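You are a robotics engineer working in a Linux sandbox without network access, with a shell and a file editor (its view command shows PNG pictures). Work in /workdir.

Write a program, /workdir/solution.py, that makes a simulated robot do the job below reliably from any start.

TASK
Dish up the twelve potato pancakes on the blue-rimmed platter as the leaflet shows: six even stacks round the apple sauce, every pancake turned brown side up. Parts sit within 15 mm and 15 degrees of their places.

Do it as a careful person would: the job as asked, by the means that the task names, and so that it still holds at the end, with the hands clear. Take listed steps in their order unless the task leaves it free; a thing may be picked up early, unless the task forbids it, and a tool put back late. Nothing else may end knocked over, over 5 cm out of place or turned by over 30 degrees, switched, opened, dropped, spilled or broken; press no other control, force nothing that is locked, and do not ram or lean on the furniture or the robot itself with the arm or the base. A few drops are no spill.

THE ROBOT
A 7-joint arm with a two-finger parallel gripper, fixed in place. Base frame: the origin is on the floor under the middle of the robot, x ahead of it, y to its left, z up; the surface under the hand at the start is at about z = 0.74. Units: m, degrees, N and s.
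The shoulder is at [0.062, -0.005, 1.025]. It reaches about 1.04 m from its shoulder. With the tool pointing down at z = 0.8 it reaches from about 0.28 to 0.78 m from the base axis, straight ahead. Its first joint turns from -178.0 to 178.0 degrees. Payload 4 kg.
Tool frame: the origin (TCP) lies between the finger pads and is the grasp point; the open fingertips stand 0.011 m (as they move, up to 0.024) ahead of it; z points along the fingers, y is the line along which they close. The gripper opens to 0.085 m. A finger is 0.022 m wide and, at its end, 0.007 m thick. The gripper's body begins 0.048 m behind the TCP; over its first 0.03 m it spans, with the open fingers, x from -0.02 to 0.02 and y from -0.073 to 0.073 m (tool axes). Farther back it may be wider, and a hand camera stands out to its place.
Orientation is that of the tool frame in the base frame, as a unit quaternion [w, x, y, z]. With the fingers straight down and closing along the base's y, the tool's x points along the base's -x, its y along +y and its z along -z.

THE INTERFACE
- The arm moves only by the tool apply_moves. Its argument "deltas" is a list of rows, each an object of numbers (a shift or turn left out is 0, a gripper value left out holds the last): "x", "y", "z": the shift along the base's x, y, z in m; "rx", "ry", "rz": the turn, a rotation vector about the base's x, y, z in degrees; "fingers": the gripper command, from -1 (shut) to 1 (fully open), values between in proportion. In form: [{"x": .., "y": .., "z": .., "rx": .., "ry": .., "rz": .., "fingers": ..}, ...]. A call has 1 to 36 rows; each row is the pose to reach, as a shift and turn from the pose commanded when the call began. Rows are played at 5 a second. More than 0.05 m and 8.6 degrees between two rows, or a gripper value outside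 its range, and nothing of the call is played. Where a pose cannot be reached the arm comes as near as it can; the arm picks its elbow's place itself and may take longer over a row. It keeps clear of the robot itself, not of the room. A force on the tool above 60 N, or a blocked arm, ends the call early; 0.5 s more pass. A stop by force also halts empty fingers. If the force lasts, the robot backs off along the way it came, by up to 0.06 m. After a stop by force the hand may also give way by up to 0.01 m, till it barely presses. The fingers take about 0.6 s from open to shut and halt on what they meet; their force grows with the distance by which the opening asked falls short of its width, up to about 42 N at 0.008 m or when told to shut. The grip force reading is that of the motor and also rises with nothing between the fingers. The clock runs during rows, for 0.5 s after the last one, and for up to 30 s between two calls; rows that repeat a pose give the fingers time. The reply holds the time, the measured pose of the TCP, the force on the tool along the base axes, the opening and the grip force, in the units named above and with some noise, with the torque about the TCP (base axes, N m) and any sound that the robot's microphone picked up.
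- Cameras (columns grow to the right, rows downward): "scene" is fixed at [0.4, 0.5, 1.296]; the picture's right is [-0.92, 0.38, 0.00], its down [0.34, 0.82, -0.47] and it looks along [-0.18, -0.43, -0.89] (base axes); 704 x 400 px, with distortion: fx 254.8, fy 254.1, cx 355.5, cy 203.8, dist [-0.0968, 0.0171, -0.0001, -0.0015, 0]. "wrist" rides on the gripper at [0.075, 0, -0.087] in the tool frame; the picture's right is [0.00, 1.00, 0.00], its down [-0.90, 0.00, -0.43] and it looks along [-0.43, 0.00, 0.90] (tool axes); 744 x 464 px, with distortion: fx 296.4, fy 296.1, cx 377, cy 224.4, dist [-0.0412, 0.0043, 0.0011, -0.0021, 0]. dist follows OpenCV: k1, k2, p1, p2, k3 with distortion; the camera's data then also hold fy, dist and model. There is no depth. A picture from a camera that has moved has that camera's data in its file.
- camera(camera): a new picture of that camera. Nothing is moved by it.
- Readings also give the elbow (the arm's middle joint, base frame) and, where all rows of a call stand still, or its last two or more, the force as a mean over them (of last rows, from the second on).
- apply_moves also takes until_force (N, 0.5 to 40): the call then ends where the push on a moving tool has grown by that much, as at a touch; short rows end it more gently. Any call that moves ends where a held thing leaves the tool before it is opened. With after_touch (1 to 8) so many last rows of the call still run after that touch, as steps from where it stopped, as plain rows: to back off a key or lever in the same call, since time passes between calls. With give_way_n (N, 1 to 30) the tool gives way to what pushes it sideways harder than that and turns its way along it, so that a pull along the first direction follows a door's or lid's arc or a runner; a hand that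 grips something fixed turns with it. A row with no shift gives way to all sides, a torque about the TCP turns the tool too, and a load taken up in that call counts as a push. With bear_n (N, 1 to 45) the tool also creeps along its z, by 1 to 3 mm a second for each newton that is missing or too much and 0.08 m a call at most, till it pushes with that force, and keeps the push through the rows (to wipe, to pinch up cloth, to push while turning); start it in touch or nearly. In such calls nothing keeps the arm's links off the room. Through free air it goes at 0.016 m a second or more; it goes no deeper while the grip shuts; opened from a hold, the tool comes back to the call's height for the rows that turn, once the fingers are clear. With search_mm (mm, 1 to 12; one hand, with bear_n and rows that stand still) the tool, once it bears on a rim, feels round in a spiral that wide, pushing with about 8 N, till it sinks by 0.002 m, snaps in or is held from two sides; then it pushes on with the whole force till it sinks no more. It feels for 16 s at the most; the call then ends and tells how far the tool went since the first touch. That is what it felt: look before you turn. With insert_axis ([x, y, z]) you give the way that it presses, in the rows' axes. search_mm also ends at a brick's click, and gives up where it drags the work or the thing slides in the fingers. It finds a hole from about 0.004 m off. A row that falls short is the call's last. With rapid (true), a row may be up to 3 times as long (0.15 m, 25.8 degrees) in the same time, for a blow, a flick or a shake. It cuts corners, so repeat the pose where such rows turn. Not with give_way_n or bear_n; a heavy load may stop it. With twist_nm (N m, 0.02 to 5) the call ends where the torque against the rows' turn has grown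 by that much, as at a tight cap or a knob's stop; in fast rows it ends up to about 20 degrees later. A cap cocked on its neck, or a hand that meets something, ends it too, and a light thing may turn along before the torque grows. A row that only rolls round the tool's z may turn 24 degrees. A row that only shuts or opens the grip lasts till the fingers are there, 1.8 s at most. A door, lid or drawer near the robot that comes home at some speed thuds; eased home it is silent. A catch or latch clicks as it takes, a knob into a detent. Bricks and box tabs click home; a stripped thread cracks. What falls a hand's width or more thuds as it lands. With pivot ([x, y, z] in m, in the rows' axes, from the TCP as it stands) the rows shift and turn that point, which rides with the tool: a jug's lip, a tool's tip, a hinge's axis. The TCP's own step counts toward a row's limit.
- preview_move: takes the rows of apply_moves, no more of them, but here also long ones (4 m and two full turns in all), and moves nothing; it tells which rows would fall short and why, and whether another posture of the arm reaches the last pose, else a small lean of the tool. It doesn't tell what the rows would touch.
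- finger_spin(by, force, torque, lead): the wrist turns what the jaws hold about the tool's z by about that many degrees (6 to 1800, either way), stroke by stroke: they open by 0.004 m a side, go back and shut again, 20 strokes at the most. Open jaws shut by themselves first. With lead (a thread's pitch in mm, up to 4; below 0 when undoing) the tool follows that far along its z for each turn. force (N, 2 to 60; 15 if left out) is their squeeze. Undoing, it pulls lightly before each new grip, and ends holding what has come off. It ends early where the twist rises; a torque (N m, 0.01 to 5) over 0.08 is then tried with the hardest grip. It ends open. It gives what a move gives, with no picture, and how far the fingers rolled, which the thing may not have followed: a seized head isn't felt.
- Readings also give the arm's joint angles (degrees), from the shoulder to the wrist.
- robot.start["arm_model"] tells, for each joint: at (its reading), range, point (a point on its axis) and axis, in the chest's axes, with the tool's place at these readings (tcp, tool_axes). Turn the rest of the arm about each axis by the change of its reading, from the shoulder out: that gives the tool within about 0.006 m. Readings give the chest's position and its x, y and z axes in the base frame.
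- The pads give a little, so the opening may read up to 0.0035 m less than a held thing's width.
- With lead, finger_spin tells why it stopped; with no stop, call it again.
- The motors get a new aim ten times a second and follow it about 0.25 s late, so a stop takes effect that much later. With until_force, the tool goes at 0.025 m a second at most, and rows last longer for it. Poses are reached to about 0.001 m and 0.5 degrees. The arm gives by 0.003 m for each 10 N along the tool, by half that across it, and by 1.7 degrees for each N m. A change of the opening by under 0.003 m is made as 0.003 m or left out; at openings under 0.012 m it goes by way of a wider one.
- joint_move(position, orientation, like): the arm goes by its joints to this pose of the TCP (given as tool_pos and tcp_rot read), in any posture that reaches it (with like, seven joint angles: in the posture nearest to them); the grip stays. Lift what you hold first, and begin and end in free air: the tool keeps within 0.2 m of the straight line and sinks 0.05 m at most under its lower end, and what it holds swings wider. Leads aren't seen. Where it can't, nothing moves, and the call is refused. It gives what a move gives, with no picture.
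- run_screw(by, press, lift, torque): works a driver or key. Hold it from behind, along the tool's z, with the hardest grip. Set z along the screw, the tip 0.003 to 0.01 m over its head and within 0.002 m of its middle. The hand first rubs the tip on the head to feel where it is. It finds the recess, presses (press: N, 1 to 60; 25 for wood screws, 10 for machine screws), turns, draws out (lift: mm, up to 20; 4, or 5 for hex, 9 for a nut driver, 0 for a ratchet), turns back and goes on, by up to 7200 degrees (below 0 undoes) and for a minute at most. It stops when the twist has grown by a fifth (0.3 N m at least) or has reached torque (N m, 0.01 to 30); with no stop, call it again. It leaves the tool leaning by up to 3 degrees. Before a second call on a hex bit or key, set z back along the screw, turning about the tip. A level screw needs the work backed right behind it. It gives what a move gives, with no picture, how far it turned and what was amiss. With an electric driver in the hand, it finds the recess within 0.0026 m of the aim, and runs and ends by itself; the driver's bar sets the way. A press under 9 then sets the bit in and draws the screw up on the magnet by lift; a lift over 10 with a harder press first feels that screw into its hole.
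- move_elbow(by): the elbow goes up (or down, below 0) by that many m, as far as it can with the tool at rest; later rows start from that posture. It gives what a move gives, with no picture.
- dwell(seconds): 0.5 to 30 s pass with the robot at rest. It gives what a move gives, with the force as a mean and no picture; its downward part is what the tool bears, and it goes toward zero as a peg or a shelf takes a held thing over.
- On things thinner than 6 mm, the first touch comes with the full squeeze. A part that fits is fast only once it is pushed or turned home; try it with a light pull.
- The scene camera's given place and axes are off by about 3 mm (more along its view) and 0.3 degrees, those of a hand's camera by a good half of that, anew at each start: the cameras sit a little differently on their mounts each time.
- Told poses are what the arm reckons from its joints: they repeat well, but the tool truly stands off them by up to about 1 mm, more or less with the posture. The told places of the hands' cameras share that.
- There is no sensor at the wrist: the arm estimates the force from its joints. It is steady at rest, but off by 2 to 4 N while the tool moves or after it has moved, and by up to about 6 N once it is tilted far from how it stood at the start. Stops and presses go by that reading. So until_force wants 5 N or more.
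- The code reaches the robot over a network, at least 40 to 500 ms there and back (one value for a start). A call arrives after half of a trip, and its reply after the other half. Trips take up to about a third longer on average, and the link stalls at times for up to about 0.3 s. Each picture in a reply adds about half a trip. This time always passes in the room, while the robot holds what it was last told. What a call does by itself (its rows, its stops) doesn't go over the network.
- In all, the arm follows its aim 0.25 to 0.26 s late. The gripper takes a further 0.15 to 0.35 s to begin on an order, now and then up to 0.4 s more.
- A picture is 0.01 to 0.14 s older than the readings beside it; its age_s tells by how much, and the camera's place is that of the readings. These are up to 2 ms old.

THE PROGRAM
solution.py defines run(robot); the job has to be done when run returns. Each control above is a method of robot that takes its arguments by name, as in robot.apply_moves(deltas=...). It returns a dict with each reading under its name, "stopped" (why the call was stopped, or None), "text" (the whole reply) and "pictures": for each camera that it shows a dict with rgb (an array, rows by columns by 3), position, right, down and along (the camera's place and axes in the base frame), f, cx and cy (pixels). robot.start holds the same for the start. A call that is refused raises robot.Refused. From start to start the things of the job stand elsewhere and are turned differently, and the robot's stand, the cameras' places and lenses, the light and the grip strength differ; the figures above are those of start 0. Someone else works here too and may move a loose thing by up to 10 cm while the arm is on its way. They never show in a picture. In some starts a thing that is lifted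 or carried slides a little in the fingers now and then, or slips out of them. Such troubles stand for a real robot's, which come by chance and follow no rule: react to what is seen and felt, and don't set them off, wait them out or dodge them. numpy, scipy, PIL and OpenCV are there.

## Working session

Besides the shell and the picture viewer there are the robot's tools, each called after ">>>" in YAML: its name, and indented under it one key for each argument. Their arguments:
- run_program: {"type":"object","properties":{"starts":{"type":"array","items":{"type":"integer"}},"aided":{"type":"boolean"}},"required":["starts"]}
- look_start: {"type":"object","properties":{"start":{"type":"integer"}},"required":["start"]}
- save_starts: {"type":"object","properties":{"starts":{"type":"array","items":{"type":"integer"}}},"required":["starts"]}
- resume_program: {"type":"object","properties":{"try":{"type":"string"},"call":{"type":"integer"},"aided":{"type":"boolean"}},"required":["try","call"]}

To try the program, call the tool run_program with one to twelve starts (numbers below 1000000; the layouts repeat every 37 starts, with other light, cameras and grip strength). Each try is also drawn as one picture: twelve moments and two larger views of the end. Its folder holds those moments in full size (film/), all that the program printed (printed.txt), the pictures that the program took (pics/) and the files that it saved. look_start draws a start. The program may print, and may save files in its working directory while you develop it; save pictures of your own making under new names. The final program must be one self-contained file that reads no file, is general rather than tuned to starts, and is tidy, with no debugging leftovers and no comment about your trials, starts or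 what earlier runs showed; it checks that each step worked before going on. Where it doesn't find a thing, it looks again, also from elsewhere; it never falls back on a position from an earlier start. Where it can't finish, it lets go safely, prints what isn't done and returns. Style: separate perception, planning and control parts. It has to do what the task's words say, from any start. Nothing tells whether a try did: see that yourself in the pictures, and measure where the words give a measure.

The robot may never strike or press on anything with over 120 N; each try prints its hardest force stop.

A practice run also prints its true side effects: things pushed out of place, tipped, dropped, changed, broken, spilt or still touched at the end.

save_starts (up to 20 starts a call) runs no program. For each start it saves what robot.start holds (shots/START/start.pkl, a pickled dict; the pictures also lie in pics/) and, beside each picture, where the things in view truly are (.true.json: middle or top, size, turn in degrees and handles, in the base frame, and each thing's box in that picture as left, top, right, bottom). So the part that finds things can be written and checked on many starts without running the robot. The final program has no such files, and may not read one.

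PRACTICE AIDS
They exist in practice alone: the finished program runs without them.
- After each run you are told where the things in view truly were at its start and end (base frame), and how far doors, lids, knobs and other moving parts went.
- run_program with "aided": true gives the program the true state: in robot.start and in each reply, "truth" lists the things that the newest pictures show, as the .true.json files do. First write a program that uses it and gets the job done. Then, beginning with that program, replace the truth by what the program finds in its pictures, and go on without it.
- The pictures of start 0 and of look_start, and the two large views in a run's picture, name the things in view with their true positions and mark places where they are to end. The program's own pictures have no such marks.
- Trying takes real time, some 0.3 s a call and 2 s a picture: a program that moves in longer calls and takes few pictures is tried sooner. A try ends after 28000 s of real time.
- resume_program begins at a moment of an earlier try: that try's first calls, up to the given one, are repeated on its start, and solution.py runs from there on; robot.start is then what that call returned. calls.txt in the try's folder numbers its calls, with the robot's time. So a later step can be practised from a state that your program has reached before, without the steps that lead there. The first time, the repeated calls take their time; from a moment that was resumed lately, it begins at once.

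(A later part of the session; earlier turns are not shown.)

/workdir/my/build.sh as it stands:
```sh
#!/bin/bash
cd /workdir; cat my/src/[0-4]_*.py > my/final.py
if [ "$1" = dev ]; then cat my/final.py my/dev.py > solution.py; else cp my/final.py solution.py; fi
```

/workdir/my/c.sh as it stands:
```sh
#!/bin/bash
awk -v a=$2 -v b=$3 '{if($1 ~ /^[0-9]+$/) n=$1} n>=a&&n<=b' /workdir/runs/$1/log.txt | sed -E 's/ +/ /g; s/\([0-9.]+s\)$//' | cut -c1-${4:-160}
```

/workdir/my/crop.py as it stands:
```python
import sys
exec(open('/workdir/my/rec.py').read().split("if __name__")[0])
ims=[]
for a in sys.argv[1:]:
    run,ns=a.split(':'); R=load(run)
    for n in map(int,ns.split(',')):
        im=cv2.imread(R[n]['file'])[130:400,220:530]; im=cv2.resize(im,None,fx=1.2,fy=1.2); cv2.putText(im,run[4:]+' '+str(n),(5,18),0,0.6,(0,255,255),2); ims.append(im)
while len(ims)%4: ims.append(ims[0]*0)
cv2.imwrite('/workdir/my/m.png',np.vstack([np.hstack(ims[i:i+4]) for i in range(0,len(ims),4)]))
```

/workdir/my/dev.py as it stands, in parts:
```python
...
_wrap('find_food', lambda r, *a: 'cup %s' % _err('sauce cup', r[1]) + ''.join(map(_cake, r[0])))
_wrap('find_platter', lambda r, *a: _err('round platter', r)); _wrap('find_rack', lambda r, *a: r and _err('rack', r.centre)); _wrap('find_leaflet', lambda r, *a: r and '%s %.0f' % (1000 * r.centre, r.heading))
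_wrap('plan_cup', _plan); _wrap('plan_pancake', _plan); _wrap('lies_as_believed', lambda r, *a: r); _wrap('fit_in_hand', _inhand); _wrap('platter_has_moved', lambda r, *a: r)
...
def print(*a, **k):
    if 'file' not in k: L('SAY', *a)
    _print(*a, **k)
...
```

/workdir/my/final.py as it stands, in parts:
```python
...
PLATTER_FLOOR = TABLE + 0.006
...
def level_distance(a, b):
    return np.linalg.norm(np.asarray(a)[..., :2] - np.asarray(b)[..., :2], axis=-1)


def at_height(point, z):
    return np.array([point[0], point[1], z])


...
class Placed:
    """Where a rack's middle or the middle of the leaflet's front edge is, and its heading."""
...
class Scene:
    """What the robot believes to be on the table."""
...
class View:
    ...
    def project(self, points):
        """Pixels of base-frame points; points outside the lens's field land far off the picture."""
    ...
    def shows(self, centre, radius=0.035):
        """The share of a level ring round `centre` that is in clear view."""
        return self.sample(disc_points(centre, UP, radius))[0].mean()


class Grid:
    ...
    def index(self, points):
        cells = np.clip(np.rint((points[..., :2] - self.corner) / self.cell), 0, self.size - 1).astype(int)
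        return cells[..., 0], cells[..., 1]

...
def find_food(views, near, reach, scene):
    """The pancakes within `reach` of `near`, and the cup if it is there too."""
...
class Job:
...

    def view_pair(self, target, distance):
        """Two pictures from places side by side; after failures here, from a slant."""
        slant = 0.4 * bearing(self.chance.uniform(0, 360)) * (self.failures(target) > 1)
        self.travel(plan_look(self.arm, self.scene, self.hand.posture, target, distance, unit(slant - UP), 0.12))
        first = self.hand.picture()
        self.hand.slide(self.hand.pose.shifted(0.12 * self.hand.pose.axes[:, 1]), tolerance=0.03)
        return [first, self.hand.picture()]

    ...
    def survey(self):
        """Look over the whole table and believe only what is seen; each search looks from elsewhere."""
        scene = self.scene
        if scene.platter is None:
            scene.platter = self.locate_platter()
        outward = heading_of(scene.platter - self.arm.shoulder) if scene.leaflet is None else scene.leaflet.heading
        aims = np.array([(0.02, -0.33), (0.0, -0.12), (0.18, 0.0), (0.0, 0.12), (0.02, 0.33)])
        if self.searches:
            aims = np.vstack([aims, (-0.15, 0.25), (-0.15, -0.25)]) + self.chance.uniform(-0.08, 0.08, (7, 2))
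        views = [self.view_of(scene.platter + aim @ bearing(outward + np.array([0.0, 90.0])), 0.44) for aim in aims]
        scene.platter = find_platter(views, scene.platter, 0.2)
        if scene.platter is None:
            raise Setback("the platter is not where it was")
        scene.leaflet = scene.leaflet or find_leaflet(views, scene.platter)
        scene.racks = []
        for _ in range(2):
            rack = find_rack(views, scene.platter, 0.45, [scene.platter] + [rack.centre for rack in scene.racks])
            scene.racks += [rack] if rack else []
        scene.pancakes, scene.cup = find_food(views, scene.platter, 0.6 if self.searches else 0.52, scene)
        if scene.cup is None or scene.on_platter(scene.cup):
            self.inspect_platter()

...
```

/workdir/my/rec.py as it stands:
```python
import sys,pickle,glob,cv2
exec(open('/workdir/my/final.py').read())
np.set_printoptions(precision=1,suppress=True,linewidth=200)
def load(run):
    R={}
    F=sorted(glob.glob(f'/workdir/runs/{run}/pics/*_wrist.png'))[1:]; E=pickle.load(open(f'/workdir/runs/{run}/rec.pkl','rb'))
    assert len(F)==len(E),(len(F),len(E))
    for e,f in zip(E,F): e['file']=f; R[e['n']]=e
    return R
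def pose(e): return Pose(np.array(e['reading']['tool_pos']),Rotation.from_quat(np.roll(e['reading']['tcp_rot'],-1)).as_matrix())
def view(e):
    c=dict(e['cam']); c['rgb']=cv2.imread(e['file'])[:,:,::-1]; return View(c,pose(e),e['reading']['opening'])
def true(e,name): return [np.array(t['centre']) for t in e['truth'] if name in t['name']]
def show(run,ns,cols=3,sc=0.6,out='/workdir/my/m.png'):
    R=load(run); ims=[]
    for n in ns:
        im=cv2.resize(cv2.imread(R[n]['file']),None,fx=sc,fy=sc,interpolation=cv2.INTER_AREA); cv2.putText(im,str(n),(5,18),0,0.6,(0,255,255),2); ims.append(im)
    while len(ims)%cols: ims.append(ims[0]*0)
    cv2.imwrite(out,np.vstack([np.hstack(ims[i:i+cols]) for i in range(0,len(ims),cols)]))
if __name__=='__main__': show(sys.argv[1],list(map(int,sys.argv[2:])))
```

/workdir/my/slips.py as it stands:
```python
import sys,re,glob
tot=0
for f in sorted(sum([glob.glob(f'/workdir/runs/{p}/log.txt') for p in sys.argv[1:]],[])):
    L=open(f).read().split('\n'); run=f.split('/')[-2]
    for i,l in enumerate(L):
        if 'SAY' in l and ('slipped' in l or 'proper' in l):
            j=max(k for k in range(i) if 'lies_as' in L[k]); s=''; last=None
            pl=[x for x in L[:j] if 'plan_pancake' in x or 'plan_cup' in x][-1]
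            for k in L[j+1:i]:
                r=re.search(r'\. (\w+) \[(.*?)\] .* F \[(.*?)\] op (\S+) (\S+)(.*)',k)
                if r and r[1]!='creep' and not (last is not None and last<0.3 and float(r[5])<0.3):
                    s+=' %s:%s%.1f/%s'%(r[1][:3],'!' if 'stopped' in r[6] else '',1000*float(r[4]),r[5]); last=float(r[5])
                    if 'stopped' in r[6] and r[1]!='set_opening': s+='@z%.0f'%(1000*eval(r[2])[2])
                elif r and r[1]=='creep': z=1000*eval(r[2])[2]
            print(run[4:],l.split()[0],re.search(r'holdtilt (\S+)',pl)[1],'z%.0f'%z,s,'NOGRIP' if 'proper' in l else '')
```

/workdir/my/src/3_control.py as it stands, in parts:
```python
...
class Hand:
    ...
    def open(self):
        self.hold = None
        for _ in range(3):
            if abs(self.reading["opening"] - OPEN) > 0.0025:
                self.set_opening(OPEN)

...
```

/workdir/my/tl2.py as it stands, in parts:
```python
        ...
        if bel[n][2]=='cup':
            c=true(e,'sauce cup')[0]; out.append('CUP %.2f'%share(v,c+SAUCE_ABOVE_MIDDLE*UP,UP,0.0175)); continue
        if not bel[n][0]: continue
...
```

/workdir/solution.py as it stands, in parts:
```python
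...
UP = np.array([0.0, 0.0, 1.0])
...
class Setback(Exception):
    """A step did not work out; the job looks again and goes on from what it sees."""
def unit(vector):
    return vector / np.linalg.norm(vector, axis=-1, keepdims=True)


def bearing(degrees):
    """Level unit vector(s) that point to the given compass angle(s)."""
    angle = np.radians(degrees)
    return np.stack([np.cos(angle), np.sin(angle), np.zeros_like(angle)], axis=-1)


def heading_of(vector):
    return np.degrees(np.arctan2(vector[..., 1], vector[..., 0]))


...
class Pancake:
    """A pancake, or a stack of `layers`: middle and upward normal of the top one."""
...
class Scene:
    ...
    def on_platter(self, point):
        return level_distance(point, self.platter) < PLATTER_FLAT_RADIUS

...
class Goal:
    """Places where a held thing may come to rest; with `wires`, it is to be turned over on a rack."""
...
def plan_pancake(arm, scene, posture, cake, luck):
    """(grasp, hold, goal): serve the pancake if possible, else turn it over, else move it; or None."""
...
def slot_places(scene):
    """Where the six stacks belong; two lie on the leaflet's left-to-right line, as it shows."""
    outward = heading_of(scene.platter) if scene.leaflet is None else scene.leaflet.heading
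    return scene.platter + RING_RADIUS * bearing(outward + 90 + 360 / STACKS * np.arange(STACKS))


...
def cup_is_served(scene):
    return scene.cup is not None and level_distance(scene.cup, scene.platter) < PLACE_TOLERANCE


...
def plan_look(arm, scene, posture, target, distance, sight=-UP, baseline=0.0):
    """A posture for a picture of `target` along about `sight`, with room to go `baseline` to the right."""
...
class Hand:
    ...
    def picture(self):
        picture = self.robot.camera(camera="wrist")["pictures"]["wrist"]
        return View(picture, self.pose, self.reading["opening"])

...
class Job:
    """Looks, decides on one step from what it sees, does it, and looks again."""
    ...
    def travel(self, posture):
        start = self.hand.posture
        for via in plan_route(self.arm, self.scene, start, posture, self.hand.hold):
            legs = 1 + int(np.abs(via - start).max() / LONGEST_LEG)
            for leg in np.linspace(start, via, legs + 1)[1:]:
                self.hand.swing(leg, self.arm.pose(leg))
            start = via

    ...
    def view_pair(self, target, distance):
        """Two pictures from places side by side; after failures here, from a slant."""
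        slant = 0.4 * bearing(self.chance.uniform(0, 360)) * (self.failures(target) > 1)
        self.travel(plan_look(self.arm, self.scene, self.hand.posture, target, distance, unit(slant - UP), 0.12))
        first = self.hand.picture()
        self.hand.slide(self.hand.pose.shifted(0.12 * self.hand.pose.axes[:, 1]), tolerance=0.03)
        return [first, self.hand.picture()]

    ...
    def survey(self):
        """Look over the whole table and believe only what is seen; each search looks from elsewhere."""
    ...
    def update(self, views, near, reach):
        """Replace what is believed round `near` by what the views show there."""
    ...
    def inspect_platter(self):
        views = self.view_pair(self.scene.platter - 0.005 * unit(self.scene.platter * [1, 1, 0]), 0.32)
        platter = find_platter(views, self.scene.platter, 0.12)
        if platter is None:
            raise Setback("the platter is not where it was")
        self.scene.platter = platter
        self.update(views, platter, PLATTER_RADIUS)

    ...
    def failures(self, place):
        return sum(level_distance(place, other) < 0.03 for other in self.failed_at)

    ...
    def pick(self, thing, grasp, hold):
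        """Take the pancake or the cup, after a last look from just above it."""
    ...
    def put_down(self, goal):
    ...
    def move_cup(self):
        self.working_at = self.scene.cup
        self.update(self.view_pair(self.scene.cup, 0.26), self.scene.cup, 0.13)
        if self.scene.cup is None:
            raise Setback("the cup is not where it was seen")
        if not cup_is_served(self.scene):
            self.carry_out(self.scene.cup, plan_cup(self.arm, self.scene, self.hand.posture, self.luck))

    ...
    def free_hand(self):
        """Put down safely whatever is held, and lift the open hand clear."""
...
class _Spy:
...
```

View /workdir/my/m.png

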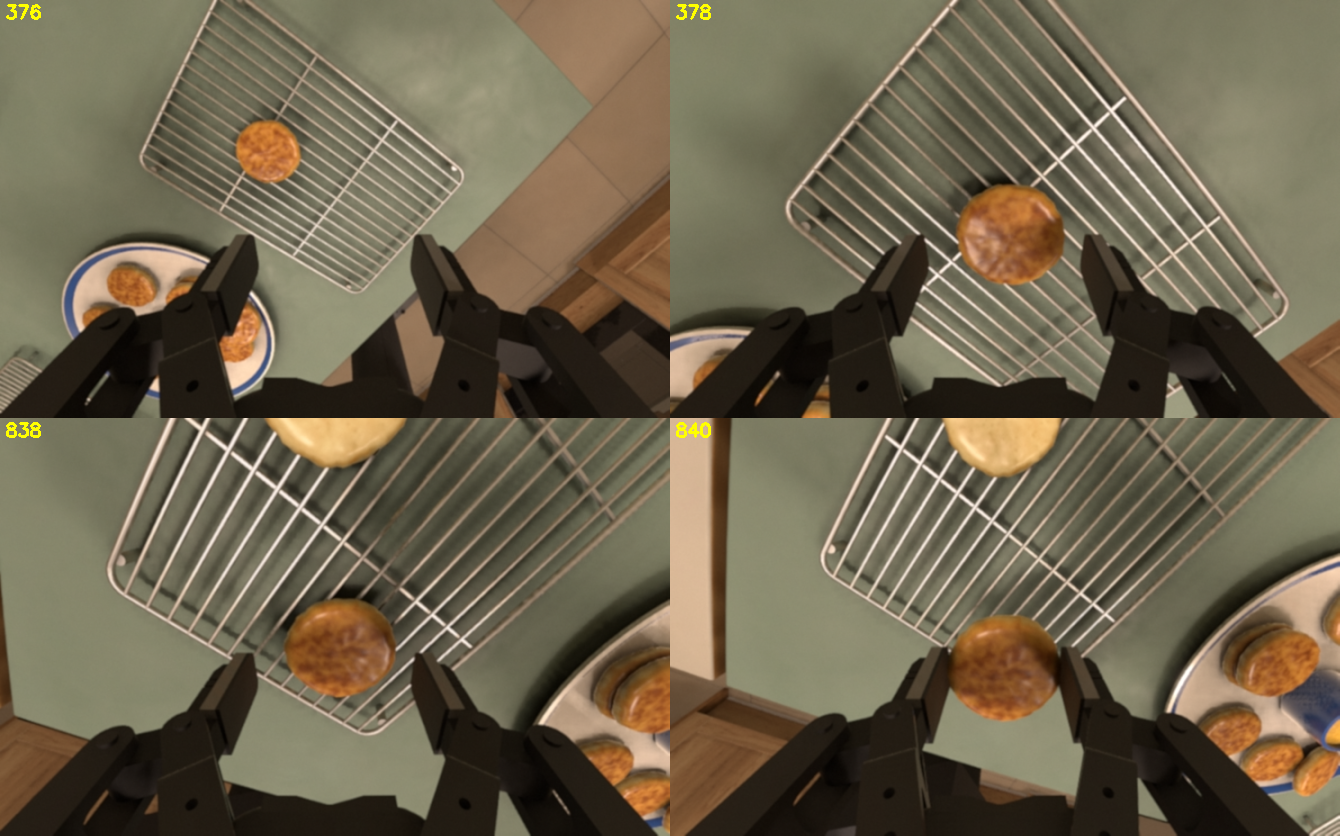

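```bash
cd /workdir; ls runs/014_start9/pics | sort | sed -n '24,32p' | tr '\n' ' '; sed -i "s|F=sorted(glob.glob(f'/workdir/runs/{run}/pics/\*_wrist.png'))\[1:\]|F=sorted(glob.glob(f'/workdir/runs/{run}/pics/*_wrist.png'),key=lambda f:int(f.split('/')[-1].split('_')[0]))[1:]|" my/rec.py; python3 - <<'E'
exec(open('/workdir/my/rec.py').read().split("if __name__")[0])
show('014_start9',[376,378,838,840],cols=2,sc=0.9)
E
```

```text
042_wrist.png 044_wrist.json 044_wrist.png 046_wrist.json 046_wrist.png 049_wrist.json 049_wrist.png 053_wrist.json 053_wrist.png 
```

View /workdir/my/m.png

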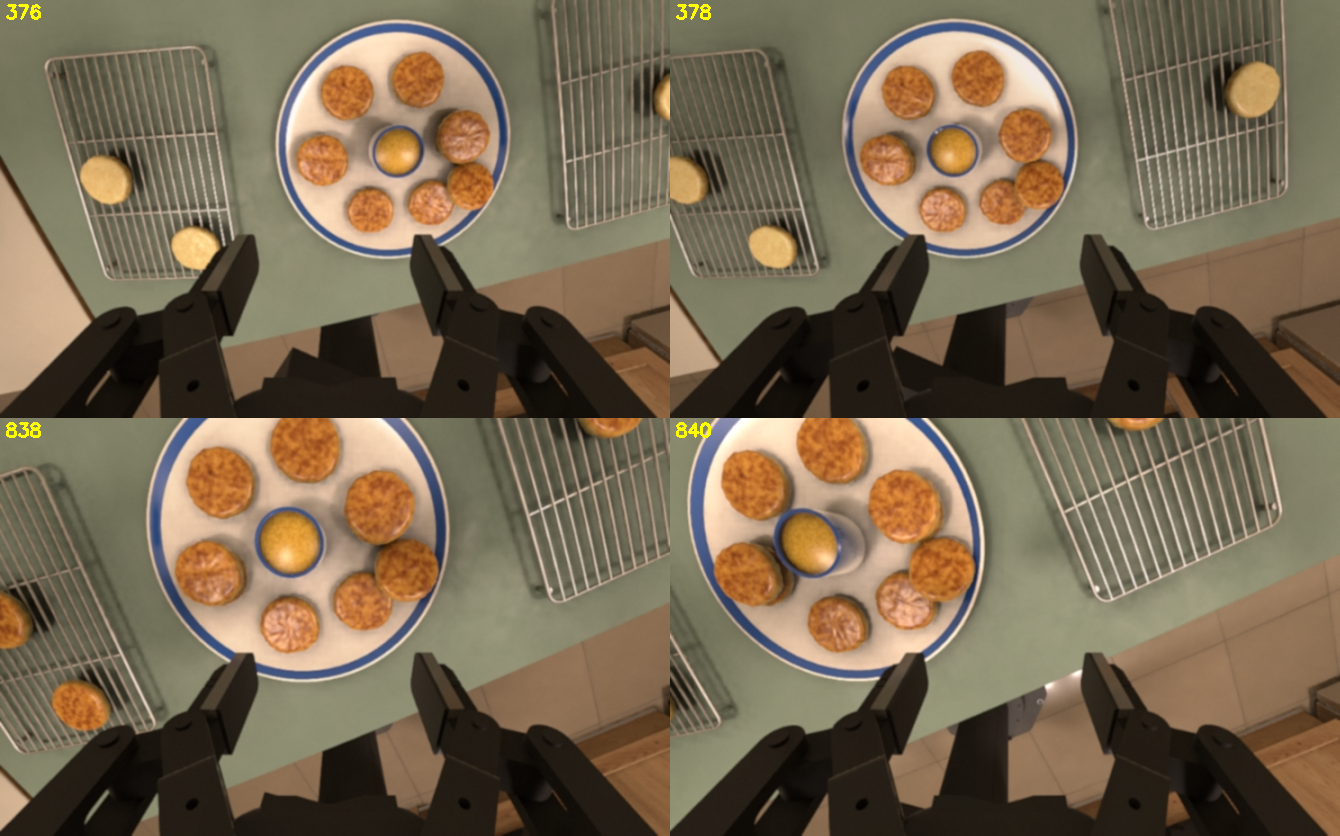

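```bash
cd /workdir; cat > my/tq.py <<'E'
"""offline: perception on recorded view pairs against truth; prints only the disagreements"""
import sys,glob,os
os.environ['OMP_NUM_THREADS']=os.environ['OPENBLAS_NUM_THREADS']='1'
from multiprocessing import Pool
exec(open('/workdir/my/rec.py').read().split("if __name__")[0])
cv2.setNumThreads(1)
def groups(R):
    G=[]; last=None
    for n,e in R.items():
        if 'view_pair' not in e['caller']: last=None; continue
        kind='platter' if 'inspect_platter' in e['caller'] else 'cake'
        if last==kind and len(G[-1][1])%2: G[-1][1].append(n)
        else: G.append((kind,[n]))
        last=kind
    return [g for g in G if len(g[1])==2]
def one(a):
    run,kind,ns=a; R=RS[run]; V=[view(R[n]) for n in ns]; e=R[ns[-1]]
    P=true(e,'round platter') or true(R[ns[0]],'round platter')
    if not P: return None
    T=[t for t in e['truth'] if 'fried' in t['name']]
    cup=true(e,'sauce cup'); pl=at_height(P[0],PLATTER_FLOOR)
    T=[t for t in T if level_distance(t['centre'],pl)<0.15 and min(v.shows(np.array(t['centre'])) for v in V)>0.85]
    if not T: return None
    lf=LF[run]; sc=Scene(platter=pl,cup=cup[0] if cup else None,leaflet=lf)
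    found,c=find_food(V,pl,0.155,sc); out=[]; used=set()
    tops=[t for t in T if not any(level_distance(t['centre'],u['centre'])<0.029 and u['centre'][2]>t['centre'][2]+0.006 for u in T)]
    odd=any(8<t['tilt']<172 or any(0.006<level_distance(t['centre'],u['centre'])<0.06 for u in T) for t in T)
    for t in tops:
        tc=np.array(t['centre']); m=min(found,key=lambda k:level_distance(k.centre,tc),default=None)
        under=[1000*level_distance(tc,u['centre']) for u in T if u is not t and level_distance(tc,u['centre'])<0.06]
        desc='true z%.0f tilt %d nb %s'%(1000*tc[2],t['tilt'],np.rint(under))
        if m is None or level_distance(m.centre,tc)>0.02: out.append('MISS '+desc); continue
        used.add(id(m)); tt=min(t['tilt'],180-t['tilt'])
        if level_distance(m.centre,tc)>0.006 or abs(m.centre[2]-tc[2])>0.0035 or abs(m.tilt-tt)>10 or m.brown_up!=(t['tilt']<90):
            out.append('BAD %s err %s L%d tilt %.0f mis %.2f %s'%(desc,1000*(m.centre-tc),m.layers,m.tilt,m.misfit,'B' if m.brown_up else 'P'))
    for m in found:
        if id(m) not in used and m.seen_by>1 and min(v.shows(m.centre) for v in V)>0.85 and level_distance(m.centre,pl)<0.145:
            d=min(np.linalg.norm(m.centre-t['centre']) for t in T)
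            if d>0.007: out.append('EXTRA %.0f mm off, L%d tilt %.0f mis %.2f'%(1000*d,m.layers,m.tilt,m.misfit))
    return run,kind,ns,len(tops),odd,out
RS={};LF={};J=[]
import re
for p in sys.argv[1:]:
    for d in sorted(glob.glob('/workdir/runs/'+p)):
        run=d.split('/')[-1]; RS[run]=load(run); m=re.search(r'find_leaflet \[(.*?)\] (\S+)',open(d+'/log.txt').read())
        LF[run]=Placed(np.array(m[1].split(),float)/1000,float(m[2])) if m else None
        J+=[(run,k,ns) for k,ns in groups(RS[run])]
with Pool(os.cpu_count()) as p: res=[r for r in p.map(one,J) if r]
for run,kind,ns,n,odd,out in res:
    for o in out: print(run[1:],ns[-1],kind[0],re.sub(r'\s+',' ',o))
print(len(res),'pairs',sum(r[4] for r in res),'odd',sum(r[3] for r in res),'cakes',sum(len(r[5]) for r in res),'faults')
E
nproc; time python3 my/tq.py '014*'
```

```text
2
14_start17 397 c BAD true z752 tilt 0 nb [] err [ 1.4 -0. 12. ] L2 tilt 0 mis 0.16 B
14_start17 550 c MISS true z765 tilt 36 nb [42. 55. 43.]
14_start18 264 c BAD true z752 tilt 0 nb [] err [ 0.1 1.3 12. ] L2 tilt 0 mis 0.21 B
14_start18 327 c BAD true z752 tilt 0 nb [] err [-0.3 3.2 12. ] L2 tilt 0 mis 0.16 B
14_start18 446 c BAD true z752 tilt 0 nb [] err [ 0.4 1.5 12. ] L2 tilt 0 mis 0.19 B
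14_start18 487 c BAD true z757 tilt 28 nb [] err [-1.4 1.2 7. ] L1 tilt 0 mis 0.39 B
14_start18 487 c BAD true z752 tilt 0 nb [] err [-1.1 -0.1 12. ] L2 tilt 0 mis 0.15 B
14_start20 118 c BAD true z759 tilt 17 nb [] err [ 1. 0.6 -4.7] L1 tilt 22 mis 0.06 B
14_start20 414 p EXTRA 77 mm off, L1 tilt 0 mis 0.12
14_start20 418 c BAD true z764 tilt 0 nb [2.] err [-0.4 3.4 -6.6] L1 tilt 15 mis 0.08 B
14_start20 439 c BAD true z764 tilt 0 nb [2.] err [-0.3 -7.3 5.1] L1 tilt 14 mis 0.09 B
14_start9 610 p BAD true z759 tilt 18 nb [57. 59.] err [-1.2 2.1 -7. ] L1 tilt 0 mis 0.42 B
14_start9 676 p BAD true z759 tilt 18 nb [57. 59.] err [-1. 1.7 -7. ] L1 tilt 0 mis 0.42 B
14_start9 676 p EXTRA 50 mm off, L1 tilt 0 mis 0.29
14_start9 840 c BAD true z759 tilt 18 nb [49. 57. 59.] err [0.5 3.8 5. ] L2 tilt 0 mis 0.42 B
14_start9 865 p BAD true z759 tilt 16 nb [57. 58.] err [-1.8 2.1 -7. ] L1 tilt 0 mis 0.42 B
14_start9 934 p BAD true z759 tilt 16 nb [57. 58.] err [-1.7 2.1 -7. ] L1 tilt 0 mis 0.42 B
14_start9 934 p EXTRA 51 mm off, L1 tilt 0 mis 0.28
14_start9 1040 p BAD true z759 tilt 16 nb [57. 58.] err [-1.8 1.7 -7. ] L1 tilt 0 mis 0.42 B
14_start9 1070 p BAD true z759 tilt 16 nb [57. 58.] err [-1.8 2.2 -7. ] L1 tilt 0 mis 0.42 B
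14_start9 1074 c BAD true z752 tilt 0 nb [] err [-0.6 4.9 12. ] L2 tilt 0 mis 0.20 B
14_start9 1088 p BAD true z759 tilt 16 nb [57. 58.] err [-1.7 1.8 -7. ] L1 tilt 0 mis 0.40 B
14_start9 1088 p EXTRA 51 mm off, L1 tilt 0 mis 0.28
14_start9 1282 p BAD true z759 tilt 16 nb [57. 58.] err [-1.6 2. -7. ] L1 tilt 0 mis 0.43 B
14_start9 1282 p EXTRA 51 mm off, L1 tilt 0 mis 0.28
137 pairs 25 odd 439 cakes 25 faults
real	0m32.784s
user	0m58.398s
sys	0m2.249s
```

```bash
cd /workdir; cat > my/probe_odd.py <<'E'

def run(robot):
    job = Job(_Spy(robot)); hand = job.hand; rng = np.random.default_rng(None)
    try:
        job.free_hand(); job.survey()
        while not cup_is_served(job.scene):
            try: job.move_cup()
            except Setback: job.free_hand(); job.survey()
        slots = slot_places(job.scene); pl = job.scene.platter
        offs = rng.permutation([0.007, 0.011, 0.016, 0.022, 0.033, 0.044])
        targets = [s + 0.006 * UP for s in slots]
        for s, o in zip(slots, offs):
            for _ in range(50):
                p = s + o * bearing(rng.uniform(0, 360))
                if 0.062 < level_distance(p, pl) < 0.105: break
            targets.append(p + 0.021 * UP)
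        real = globals()['open_slots']; k = 0
        for _ in range(16):
            if k == 12: break
            C = [c for c in job.scene.pancakes if level_distance(c.centre, pl) > 0.17]
            if not C: break
            c = min(C, key=lambda c: (job.failures(c.centre), not c.brown_up))
            try:
                job.working_at = c.centre
                job.update(job.view_pair(c.centre, 0.25), c.centre, 0.13)
                c = min(job.scene.pancakes, key=lambda x: level_distance(x.centre, c.centre)); c.brown_up = True
                globals()['open_slots'] = lambda *a: Goal(np.array([targets[k]]), True)
                keep = job.scene.pancakes; job.scene.pancakes = [x for x in keep if not job.scene.on_platter(x.centre)]
                plan = plan_pancake(job.arm, job.scene, hand.posture, c, job.luck)
                if plan is None or not plan[2].on_platter: raise Setback('no plan')
                job.pick(c, plan[0], plan[1]); job.scene.pancakes += [Pancake(t, UP) for t in targets[:min(k, 6)] if level_distance(t, targets[k]) > 0.05]
                job.put_down(plan[2]); k += 1
                if k > 6:
                    job.inspect_platter()
                    job.view_pair(targets[k - 1], 0.25)
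                    for h in (0, 120, 240):
                        job.travel(plan_look(job.arm, job.scene, hand.posture, targets[k - 1], 0.22, unit(0.7 * bearing(heading_of(pl) + 180 + h) - UP))); hand.picture()
            except Setback as e:
                job.failed_at.append(job.working_at); job.free_hand(); job.survey()
    except Exception: print(traceback.format_exc()[-900:])
    finally: pickle.dump(_rec, open('rec.pkl', 'wb'))
E
my/build.sh dev; cat my/probe_odd.py >> solution.py
```

```text
(no output)
```

>>> run_program:
  starts: [21,23,24]
  aided: true

```text
start 21: the program ran to its end; ended at 866 s after 394 calls; force stops 0; side effects: none; picture: runs/015_start21/film.png
truly, at the start (base frame, m): round platter middle [0.423, 0.281, 0.748], turned -44.0 degrees; apple sauce cup middle [0.634, 0.331, 0.76], turned -40.0 degrees; fried potato pancake middle [0.059, 0.493, 0.757], turned 69.0 degrees; fried potato pancake middle [0.151, 0.37, 0.764], turned -5.0 degrees; fried potato pancake middle [0.166, 0.497, 0.764], turned 42.0 degrees; fried potato pancake middle [0.221, 0.426, 0.764], turned 89.0 degrees; fried potato pancake middle [0.276, 0.604, 0.757], turned 26.0 degrees; fried potato pancake middle [0.292, 0.482, 0.764], turned -177.0 degrees; fried potato pancake middle [0.502, 0.058, 0.764], turned -127.0 degrees; fried potato pancake middle [0.685, 0.132, 0.764], turned 122.0 degrees; fried potato pancake middle [0.57, 0.118, 0.764], turned -33.0 degrees; fried potato pancake middle [0.629, 0.05, 0.764], turned 14.0 degrees; fried potato pancake middle [0.605, 0.201, 0.764], turned -136.0 degrees; fried potato pancake middle [0.774, 0.051, 0.746], turned -38.0 degrees; draining rack middle [0.193, 0.461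, 0.749], turned -52.0 degrees
truly, at the end (base frame, m): round platter middle [0.423, 0.281, 0.748], turned -44.0 degrees; apple sauce cup middle [0.423, 0.281, 0.766], turned -30.0 degrees; fried potato pancake middle [0.481, 0.224, 0.752], turned 95.0 degrees; fried potato pancake middle [0.424, 0.373, 0.764], turned 7.0 degrees; fried potato pancake middle [0.368, 0.203, 0.76], turned 35.0 degrees; fried potato pancake middle [0.403, 0.202, 0.752], turned 101.0 degrees; fried potato pancake middle [0.503, 0.304, 0.752], turned 169.0 degrees; fried potato pancake middle [0.485, 0.219, 0.764], turned 125.0 degrees; fried potato pancake middle [0.496, 0.312, 0.764], turned -127.0 degrees; fried potato pancake middle [0.443, 0.36, 0.752], turned 159.0 degrees; fried potato pancake middle [0.372, 0.346, 0.764], turned 37.0 degrees; fried potato pancake middle [0.324, 0.299, 0.76], turned 78.0 degrees; fried potato pancake middle [0.365, 0.338, 0.752], turned -97.0 degrees; fried potato pancake middle [0.345, 0.259, 0.752], turned -139.0 degrees; draining rack middle [0.6, 0.084, 0.749], turned -49.0 degrees; draining rack middle [0.194, 0.461, 0.749], turned -52.0 degrees

start 23: the program ran to its end; ended at 739 s after 377 calls; force stops 0; side effects: none; picture: runs/015_start23/film.png
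truly, at the start (base frame, m): round platter middle [0.547, 0.263, 0.748], turned -47.0 degrees; apple sauce cup middle [0.752, 0.283, 0.76], turned -48.0 degrees; fried potato pancake middle [0.195, 0.393, 0.764], turned 31.0 degrees; fried potato pancake middle [0.307, 0.339, 0.764], turned 1.0 degrees; fried potato pancake middle [0.31, 0.466, 0.764], turned 48.0 degrees; fried potato pancake middle [0.372, 0.401, 0.764], turned 95.0 degrees; fried potato pancake middle [0.348, 0.581, 0.759], turned -177.0 degrees; fried potato pancake middle [0.437, 0.464, 0.764], turned -171.0 degrees; fried potato pancake middle [0.609, 0.008, 0.764], turned -120.0 degrees; fried potato pancake middle [0.697, -0.074, 0.764], turned 156.0 degrees; fried potato pancake middle [0.668, 0.075, 0.764], turned -26.0 degrees; fried potato pancake middle [0.736, 0.015, 0.764], turned 21.0 degrees; fried potato pancake middle [0.811, 0.141, 0.76], turned 153.0 degrees; fried potato pancake middle [0.881, 0.064, 0.746], turned 50.0 degrees; draining rack middle [0.702, 0.045, 0.749], turned -42.0 degrees
truly, at the end (base frame, m): round platter middle [0.547, 0.263, 0.748], turned -47.0 degrees; apple sauce cup middle [0.544, 0.265, 0.766], turned 12.0 degrees; fried potato pancake middle [0.606, 0.207, 0.752], turned -19.0 degrees; fried potato pancake middle [0.531, 0.34, 0.764], turned 11.0 degrees; fried potato pancake middle [0.609, 0.295, 0.764], turned -22.0 degrees; fried potato pancake middle [0.624, 0.287, 0.752], turned 43.0 degrees; fried potato pancake middle [0.465, 0.331, 0.764], turned -147.0 degrees; fried potato pancake middle [0.599, 0.207, 0.764], turned 161.0 degrees; fried potato pancake middle [0.49, 0.212, 0.764], turned -86.0 degrees; fried potato pancake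 middle [0.529, 0.186, 0.752], turned -154.0 degrees; fried potato pancake middle [0.564, 0.343, 0.752], turned 26.0 degrees; fried potato pancake middle [0.512, 0.168, 0.768], turned 80.0 degrees; fried potato pancake middle [0.47, 0.241, 0.752], turned 120.0 degrees; fried potato pancake middle [0.487, 0.317, 0.752], turned 21.0 degrees; draining rack middle [0.341, 0.434, 0.749], turned -46.0 degrees; draining rack middle [0.702, 0.045, 0.749], turned -42.0 degrees

start 24: the program ran to its end; ended at 672 s after 329 calls; force stops 0; side effects: none; picture: runs/015_start24/film.png
truly, at the start (base frame, m): round platter middle [0.419, -0.052, 0.748], turned 86.0 degrees; apple sauce cup middle [0.633, -0.192, 0.76], turned -84.0 degrees; fried potato pancake middle [0.322, 0.325, 0.764], turned -167.0 degrees; fried potato pancake middle [0.33, 0.204, 0.764], turned -51.0 degrees; fried potato pancake middle [0.432, 0.281, 0.764], turned -4.0 degrees; fried potato pancake middle [0.42, 0.192, 0.764], turned 43.0 degrees; fried potato pancake middle [0.543, 0.27, 0.764], turned -71.0 degrees; fried potato pancake middle [0.509, 0.18, 0.764], turned 137.0 degrees; fried potato pancake middle [0.332, -0.244, 0.764], turned -172.0 degrees; fried potato pancake middle [0.411, -0.468, 0.746], turned -137.0 degrees; fried potato pancake middle [0.424, -0.21, 0.764], turned 119.0 degrees; fried potato pancake middle [0.416, -0.34, 0.764], turned -31.0 degrees; fried potato pancake middle [0.514, -0.231, 0.764], turned 166.0 degrees; fried potato pancake middle [0.539, -0.328, 0.764], turned 163.0 degrees; draining rack middle [0.426, 0.236, 0.749], turned -98.0 degrees; pancake platter leaflet middle [0.842, 0.039, 0.873], turned -96.0 degrees
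truly, at the end (base frame, m): round platter middle [0.419, -0.052, 0.748], turned 86.0 degrees; apple sauce cup middle [0.418, -0.054, 0.766], turned -76.0 degrees; fried potato pancake middle [0.413, -0.135, 0.752], turned 0.0 degrees; fried potato pancake middle [0.34, -0.035, 0.765], turned -77.0 degrees; fried potato pancake middle [0.459, 0.018, 0.764], turned -7.0 degrees; fried potato pancake middle [0.487, -0.1, 0.752], turned -9.0 degrees; fried potato pancake middle [0.381, -0.003, 0.752], turned -122.0 degrees; fried potato pancake middle [0.493, -0.02, 0.752], turned 120.0 degrees; fried potato pancake middle [0.406, -0.139, 0.764], turned 178.0 degrees; fried potato pancake middle [0.429, 0.029, 0.752], turned -106.0 degrees; fried potato pancake middle [0.424, -0.21, 0.764], turned 119.0 degrees; fried potato pancake middle [0.347, -0.081, 0.764], turned -1.0 degrees; fried potato pancake middle [0.339, 0.0, 0.76], turned -162.0 degrees; fried potato pancake middle [0.348, -0.092, 0.752], turned 147.0 degrees; draining rack middle [0.419, -0.295, 0.749], turned -94.0 degrees
```

```bash
cd /workdir; python3 - <<'E'
s=open('my/tq.py').read()
s=s.replace("""    T=[t for t in T if level_distance(t['centre'],pl)<0.15 and min(v.shows(np.array(t['centre'])) for v in V)>0.85]
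""","""    T=[t for t in T if level_distance(t['centre'],pl)<0.17]
""").replace("""    tops=[t for t in T if not any(level_distance(t['centre'],u['centre'])<0.029""","""    tops=[t for t in T if level_distance(t['centre'],pl)<0.14 and min(v.shows(np.array(t['centre'])) for v in V)>0.9 and not any(level_distance(t['centre'],u['centre'])<0.036""")
s=s.replace("""    return [g for g in G if len(g[1])==2]""","""    G=[g for g in G if len(g[1])==2]
    if os.environ.get('MULTI'):
        N=list(R); H=[]
        for k,ns in G:
            i=N.index(ns[-1]); more=N[i+1:i+4]
            if len(more)==3 and all(R[n]['caller'][-1]=='picture' and R[n]['caller'][-2]=='run' for n in more): H.append(('multi',[more[int(j)] for j in os.environ['MULTI']]+ns))
        return H
    return G""")
s=s.replace("""for run,kind,ns,n,odd,out in res:
    for o in out: print(run[1:],ns[-1],kind[0],re.sub(r'\\s+',' ',o))""","""seen={}
for run,kind,ns,n,odd,out in res:
    for o in out: seen.setdefault((run,re.sub(r'\\s+',' ',o.split(' err')[0])[:5 if 'EXTRA' in o else 99]),[]).append((ns[-1],kind[0],re.sub(r'\\s+',' ',o)))
if not os.environ.get('Q'):
    for (run,_),v in seen.items(): print(run[1:],len(v),'x',*v[-1])""")
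open('my/tq.py','w').write(s)
exec(open('/workdir/my/rec.py').read().split("if __name__")[0])
ims=[]
for run in ('015_start21','015_start23','015_start24'):
    R=load(run); n=[n for n in R if 'inspect_platter' in R[n]['caller']][-1]; v=view(R[n]); c=v.project(true(R[n],'round platter')[0]).astype(int)
    im=cv2.copyMakeBorder(cv2.imread(R[n]['file']),150,150,150,150,0)[c[1]:c[1]+300,c[0]:c[0]+300]; ims.append(cv2.resize(im,None,fx=1.6,fy=1.6))
cv2.imwrite('my/m.png',np.hstack(ims))
E
python3 my/tq.py '015*'; Q=1 python3 my/tq.py '014*'
```

```text
15_start21 2 x 279 c BAD true z764 tilt 0 nb [13.] err [ -1. 3.3 -12. ] L1 tilt 0 mis 0.44 B
15_start21 3 x 364 c MISS true z760 tilt 161 nb [57. 45.]
15_start21 1 x 279 c MISS true z760 tilt 159 nb [35.]
15_start21 2 x 364 c MISS true z752 tilt 0 nb [45.]
15_start21 2 x 328 c BAD true z764 tilt 180 nb [6.] err [ -1.3 4.1 -12. ] L1 tilt 0 mis 0.16 P
15_start21 1 x 315 c EXTRA 13 mm off, L1 tilt 0 mis 0.38
15_start21 3 x 386 c BAD true z764 tilt 180 nb [11.] err [ 4.7 -5.1 -12. ] L1 tilt 0 mis 0.43 P
15_start21 2 x 386 c MISS true z764 tilt 180 nb [23. 59.]
15_start21 1 x 382 p MISS true z764 tilt 0 nb [59. 11.]
15_start23 1 x 220 c MISS true z764 tilt 180 nb [38. 42.]
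15_start23 3 x 348 c MISS true z764 tilt 180 nb [46. 48. 36.]
15_start23 1 x 261 c MISS true z768 tilt 156 nb [48. 25.]
15_start23 2 x 348 c BAD true z764 tilt 0 nb [24.] err [-0.5 -2.5 7. ] L1 tilt 19 mis 0.26 B
15_start23 2 x 366 p BAD true z764 tilt 180 nb [17.] err [ 2.7 -1. 12. ] L3 tilt 0 mis 0.44 P
15_start23 1 x 334 c MISS true z764 tilt 180 nb [17.]
15_start23 2 x 370 c MISS true z764 tilt 180 nb [33. 50.]
15_start23 1 x 370 c BAD true z764 tilt 180 nb [7.] err [ 2.6 -1.8 -7.4] L1 tilt 13 mis 0.23 P
15_start24 3 x 222 c MISS true z764 tilt 178 nb [50. 32.]
15_start24 5 x 321 c MISS true z764 tilt 178 nb [51. 32.]
15_start24 1 x 245 c MISS true z774 tilt 160 nb [36. 23.]
15_start24 3 x 317 p MISS true z752 tilt 0 nb [52. 58. 42.]
15_start24 1 x 283 c MISS true z765 tilt 145 nb [52. 47. 35. 58.]
15_start24 1 x 283 c BAD true z764 tilt 180 nb [47. 11.] err [ 1.8 -11.6 -12. ] L1 tilt 0 mis 0.42 P
15_start24 1 x 283 c MISS true z760 tilt 19 nb [35. 42.]
70 pairs 52 odd 149 cakes 45 faults
193 pairs 74 odd 390 cakes 13 faults
```

View /workdir/my/m.png

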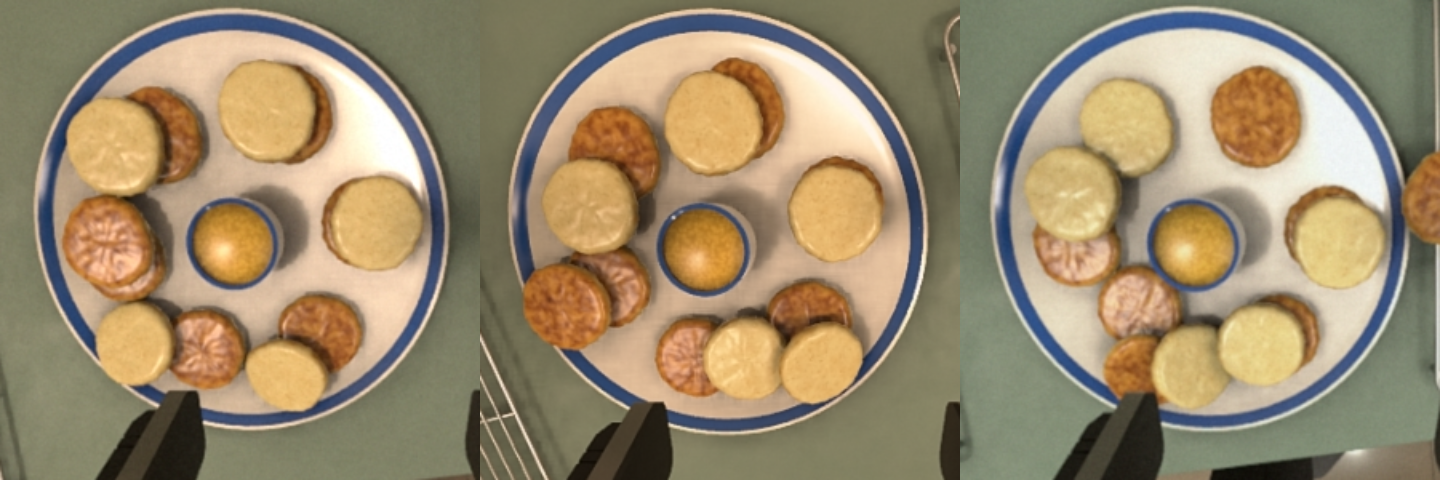

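```bash
cd /workdir; sed -i "s/mis %.2f %s'%(desc,1000\*(m.centre-tc),m.layers,m.tilt,m.misfit,'B' if m.brown_up else 'P')/mis %.2f %s v%d'%(desc,1000*(m.centre-tc),m.layers,m.tilt,m.misfit,'B' if m.brown_up else 'P',m.seen_by)/" my/tq.py; python3 my/tq.py '011*' '012*' '014*'; python3 my/slips.py 014_start9 | tail -7 | cut -c1-170
```

```text
14_start17 1 x 550 c MISS true z765 tilt 36 nb [42. 55. 43.]
14_start20 1 x 118 c BAD true z759 tilt 17 nb [] err [ 1. 0.6 -4.7] L1 tilt 22 mis 0.06 B v2
14_start20 2 x 439 c BAD true z764 tilt 0 nb [2.] err [-0.3 -7.3 5.1] L1 tilt 14 mis 0.09 B v2
14_start9 3 x 840 c BAD true z759 tilt 18 nb [49. 57. 59.] err [0.5 3.8 5. ] L2 tilt 0 mis 0.42 B v2
14_start9 6 x 1282 p BAD true z759 tilt 16 nb [48. 57. 58.] err [-1.6 2. -7. ] L1 tilt 0 mis 0.43 B v2
648 pairs 74 odd 1206 cakes 13 faults
start9 660 10 z782  set:53.1/5.0 gri:53.1/5.2 gri:53.1/4.6 NOGRIP
start9 820 0 z781  set:52.8/3.0 gri:52.8/3.2 gri:52.8/2.6 sli:!51.5/0.2@z834 
start9 849 -10 z783  set:51.5/0.2 gri:51.5/0.7 gri:51.5/0.4 gri:51.5/0.6 gri:51.5/0.3 NOGRIP
start9 918 10 z781  set:53.6/6.2 gri:53.6/6.4 gri:53.6/6.6 NOGRIP
start9 1024 -10 z783  set:53.6/4.2 gri:53.6/4.8 gri:53.6/4.5 NOGRIP
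start9 1054 10 z782  set:52.8/3.5 gri:52.8/3.3 gri:52.8/3.2 sli:!51.2/0.1@z836 
start9 1266 10 z782  set:53.1/5.3 gri:52.8/5.1 gri:52.8/4.9 sli:!50.9/0.1@z812 
```

```bash
cd /workdir; f(){ my/c.sh $1 $2 $3 200 | grep -E 'plan_pan|set_opening|creep|grip|approach' | sed -E 's/\[ ?-?[0-9]+( +-?[0-9]+){6}\]//' | cut -c1-120; }; f 014_start9 653 659; f 014_start9 911 917; f 012_start6 195 201;  f 014_start17 545 560 | head -12; python3 my/crop.py 014_start9:656,914,1020 012_start6:199
```

```text
653 1131s plan_pancake hd 10 tilt 10 holdtilt 10 cost 2.3 PARK [729.4 57.8 782.2] 
655 1136s . approach [0.7285, 0.0586, 0.7988]  F [-1.9, 0.1, -1.1] op 0.0723 0.0 
657 1139s . creep [0.7298, 0.0569, 0.7823]  F [-0.7, -3.3, -1.5] op 0.0723 0.2 
658 1142s . set_opening [0.731, 0.0572, 0.7856]  F [-0.9, -0.5, 2.4] op 0.0531 5.0 
659 1143s . grip [0.7309, 0.0573, 0.7856]  F [-0.9, -0.5, 2.5] op 0.0531 5.2 
911 1548s plan_pancake hd -50 tilt 10 holdtilt 10 cost 2.4 PARK [733.6 63. 782.2] 
913 1555s . approach [0.7329, 0.064, 0.7998]  F [-2.2, 0.1, 1.0] op 0.0723 0.1 
915 1559s . creep [0.7337, 0.0629, 0.7813]  F [-3.2, 1.5, 1.4] op 0.0723 0.1 
916 1561s . set_opening [0.7348, 0.063, 0.7851]  F [-2.3, 1.4, 3.4] op 0.0536 6.2 
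917 1562s . grip [0.7347, 0.0629, 0.7851]  F [-2.5, 1.4, 3.4] op 0.0536 6.4 
196 435s plan_pancake hd 20 tilt 10 holdtilt -10 cost 2.3 platter [485.4 59.5 782.2] 
198 441s . approach [0.4853, 0.0597, 0.7986]  F [0.8, -1.4, -0.6] op 0.0723 0.0 
200 446s . creep [0.4852, 0.0587, 0.7826]  F [0.0, -1.2, -1.0] op 0.0723 0.0 
201 448s . set_opening [0.4869, 0.0594, 0.7863]  F [0.2, -0.7, 5.5] op 0.0528 5.5 
201 448s SAY Looking again, because the fingers got no proper grip.
550 1075s plan_pancake hd 114 tilt 2 holdtilt -40 cost 2.7 platter [418.1 136.5 783. ] 
552 1083s . approach [0.4183, 0.1357, 0.8002]  F [1.3, 2.6, 0.6] op 0.0721 0.0 
554 1087s . creep [0.4179, 0.1365, 0.7833]  F [1.9, 1.7, 0.9] op 0.0721 0.0 
555 1089s . set_opening [0.4176, 0.1364, 0.7838]  F [1.8, 1.6, 1.9] op 0.052 2.9 
556 1090s . grip [0.4176, 0.1364, 0.7838]  F [1.9, 1.6, 1.9] op 0.052 3.3 
557 1092s . grip [0.4176, 0.1364, 0.7838]  F [2.0, 1.6, 1.9] op 0.052 3.4 
```

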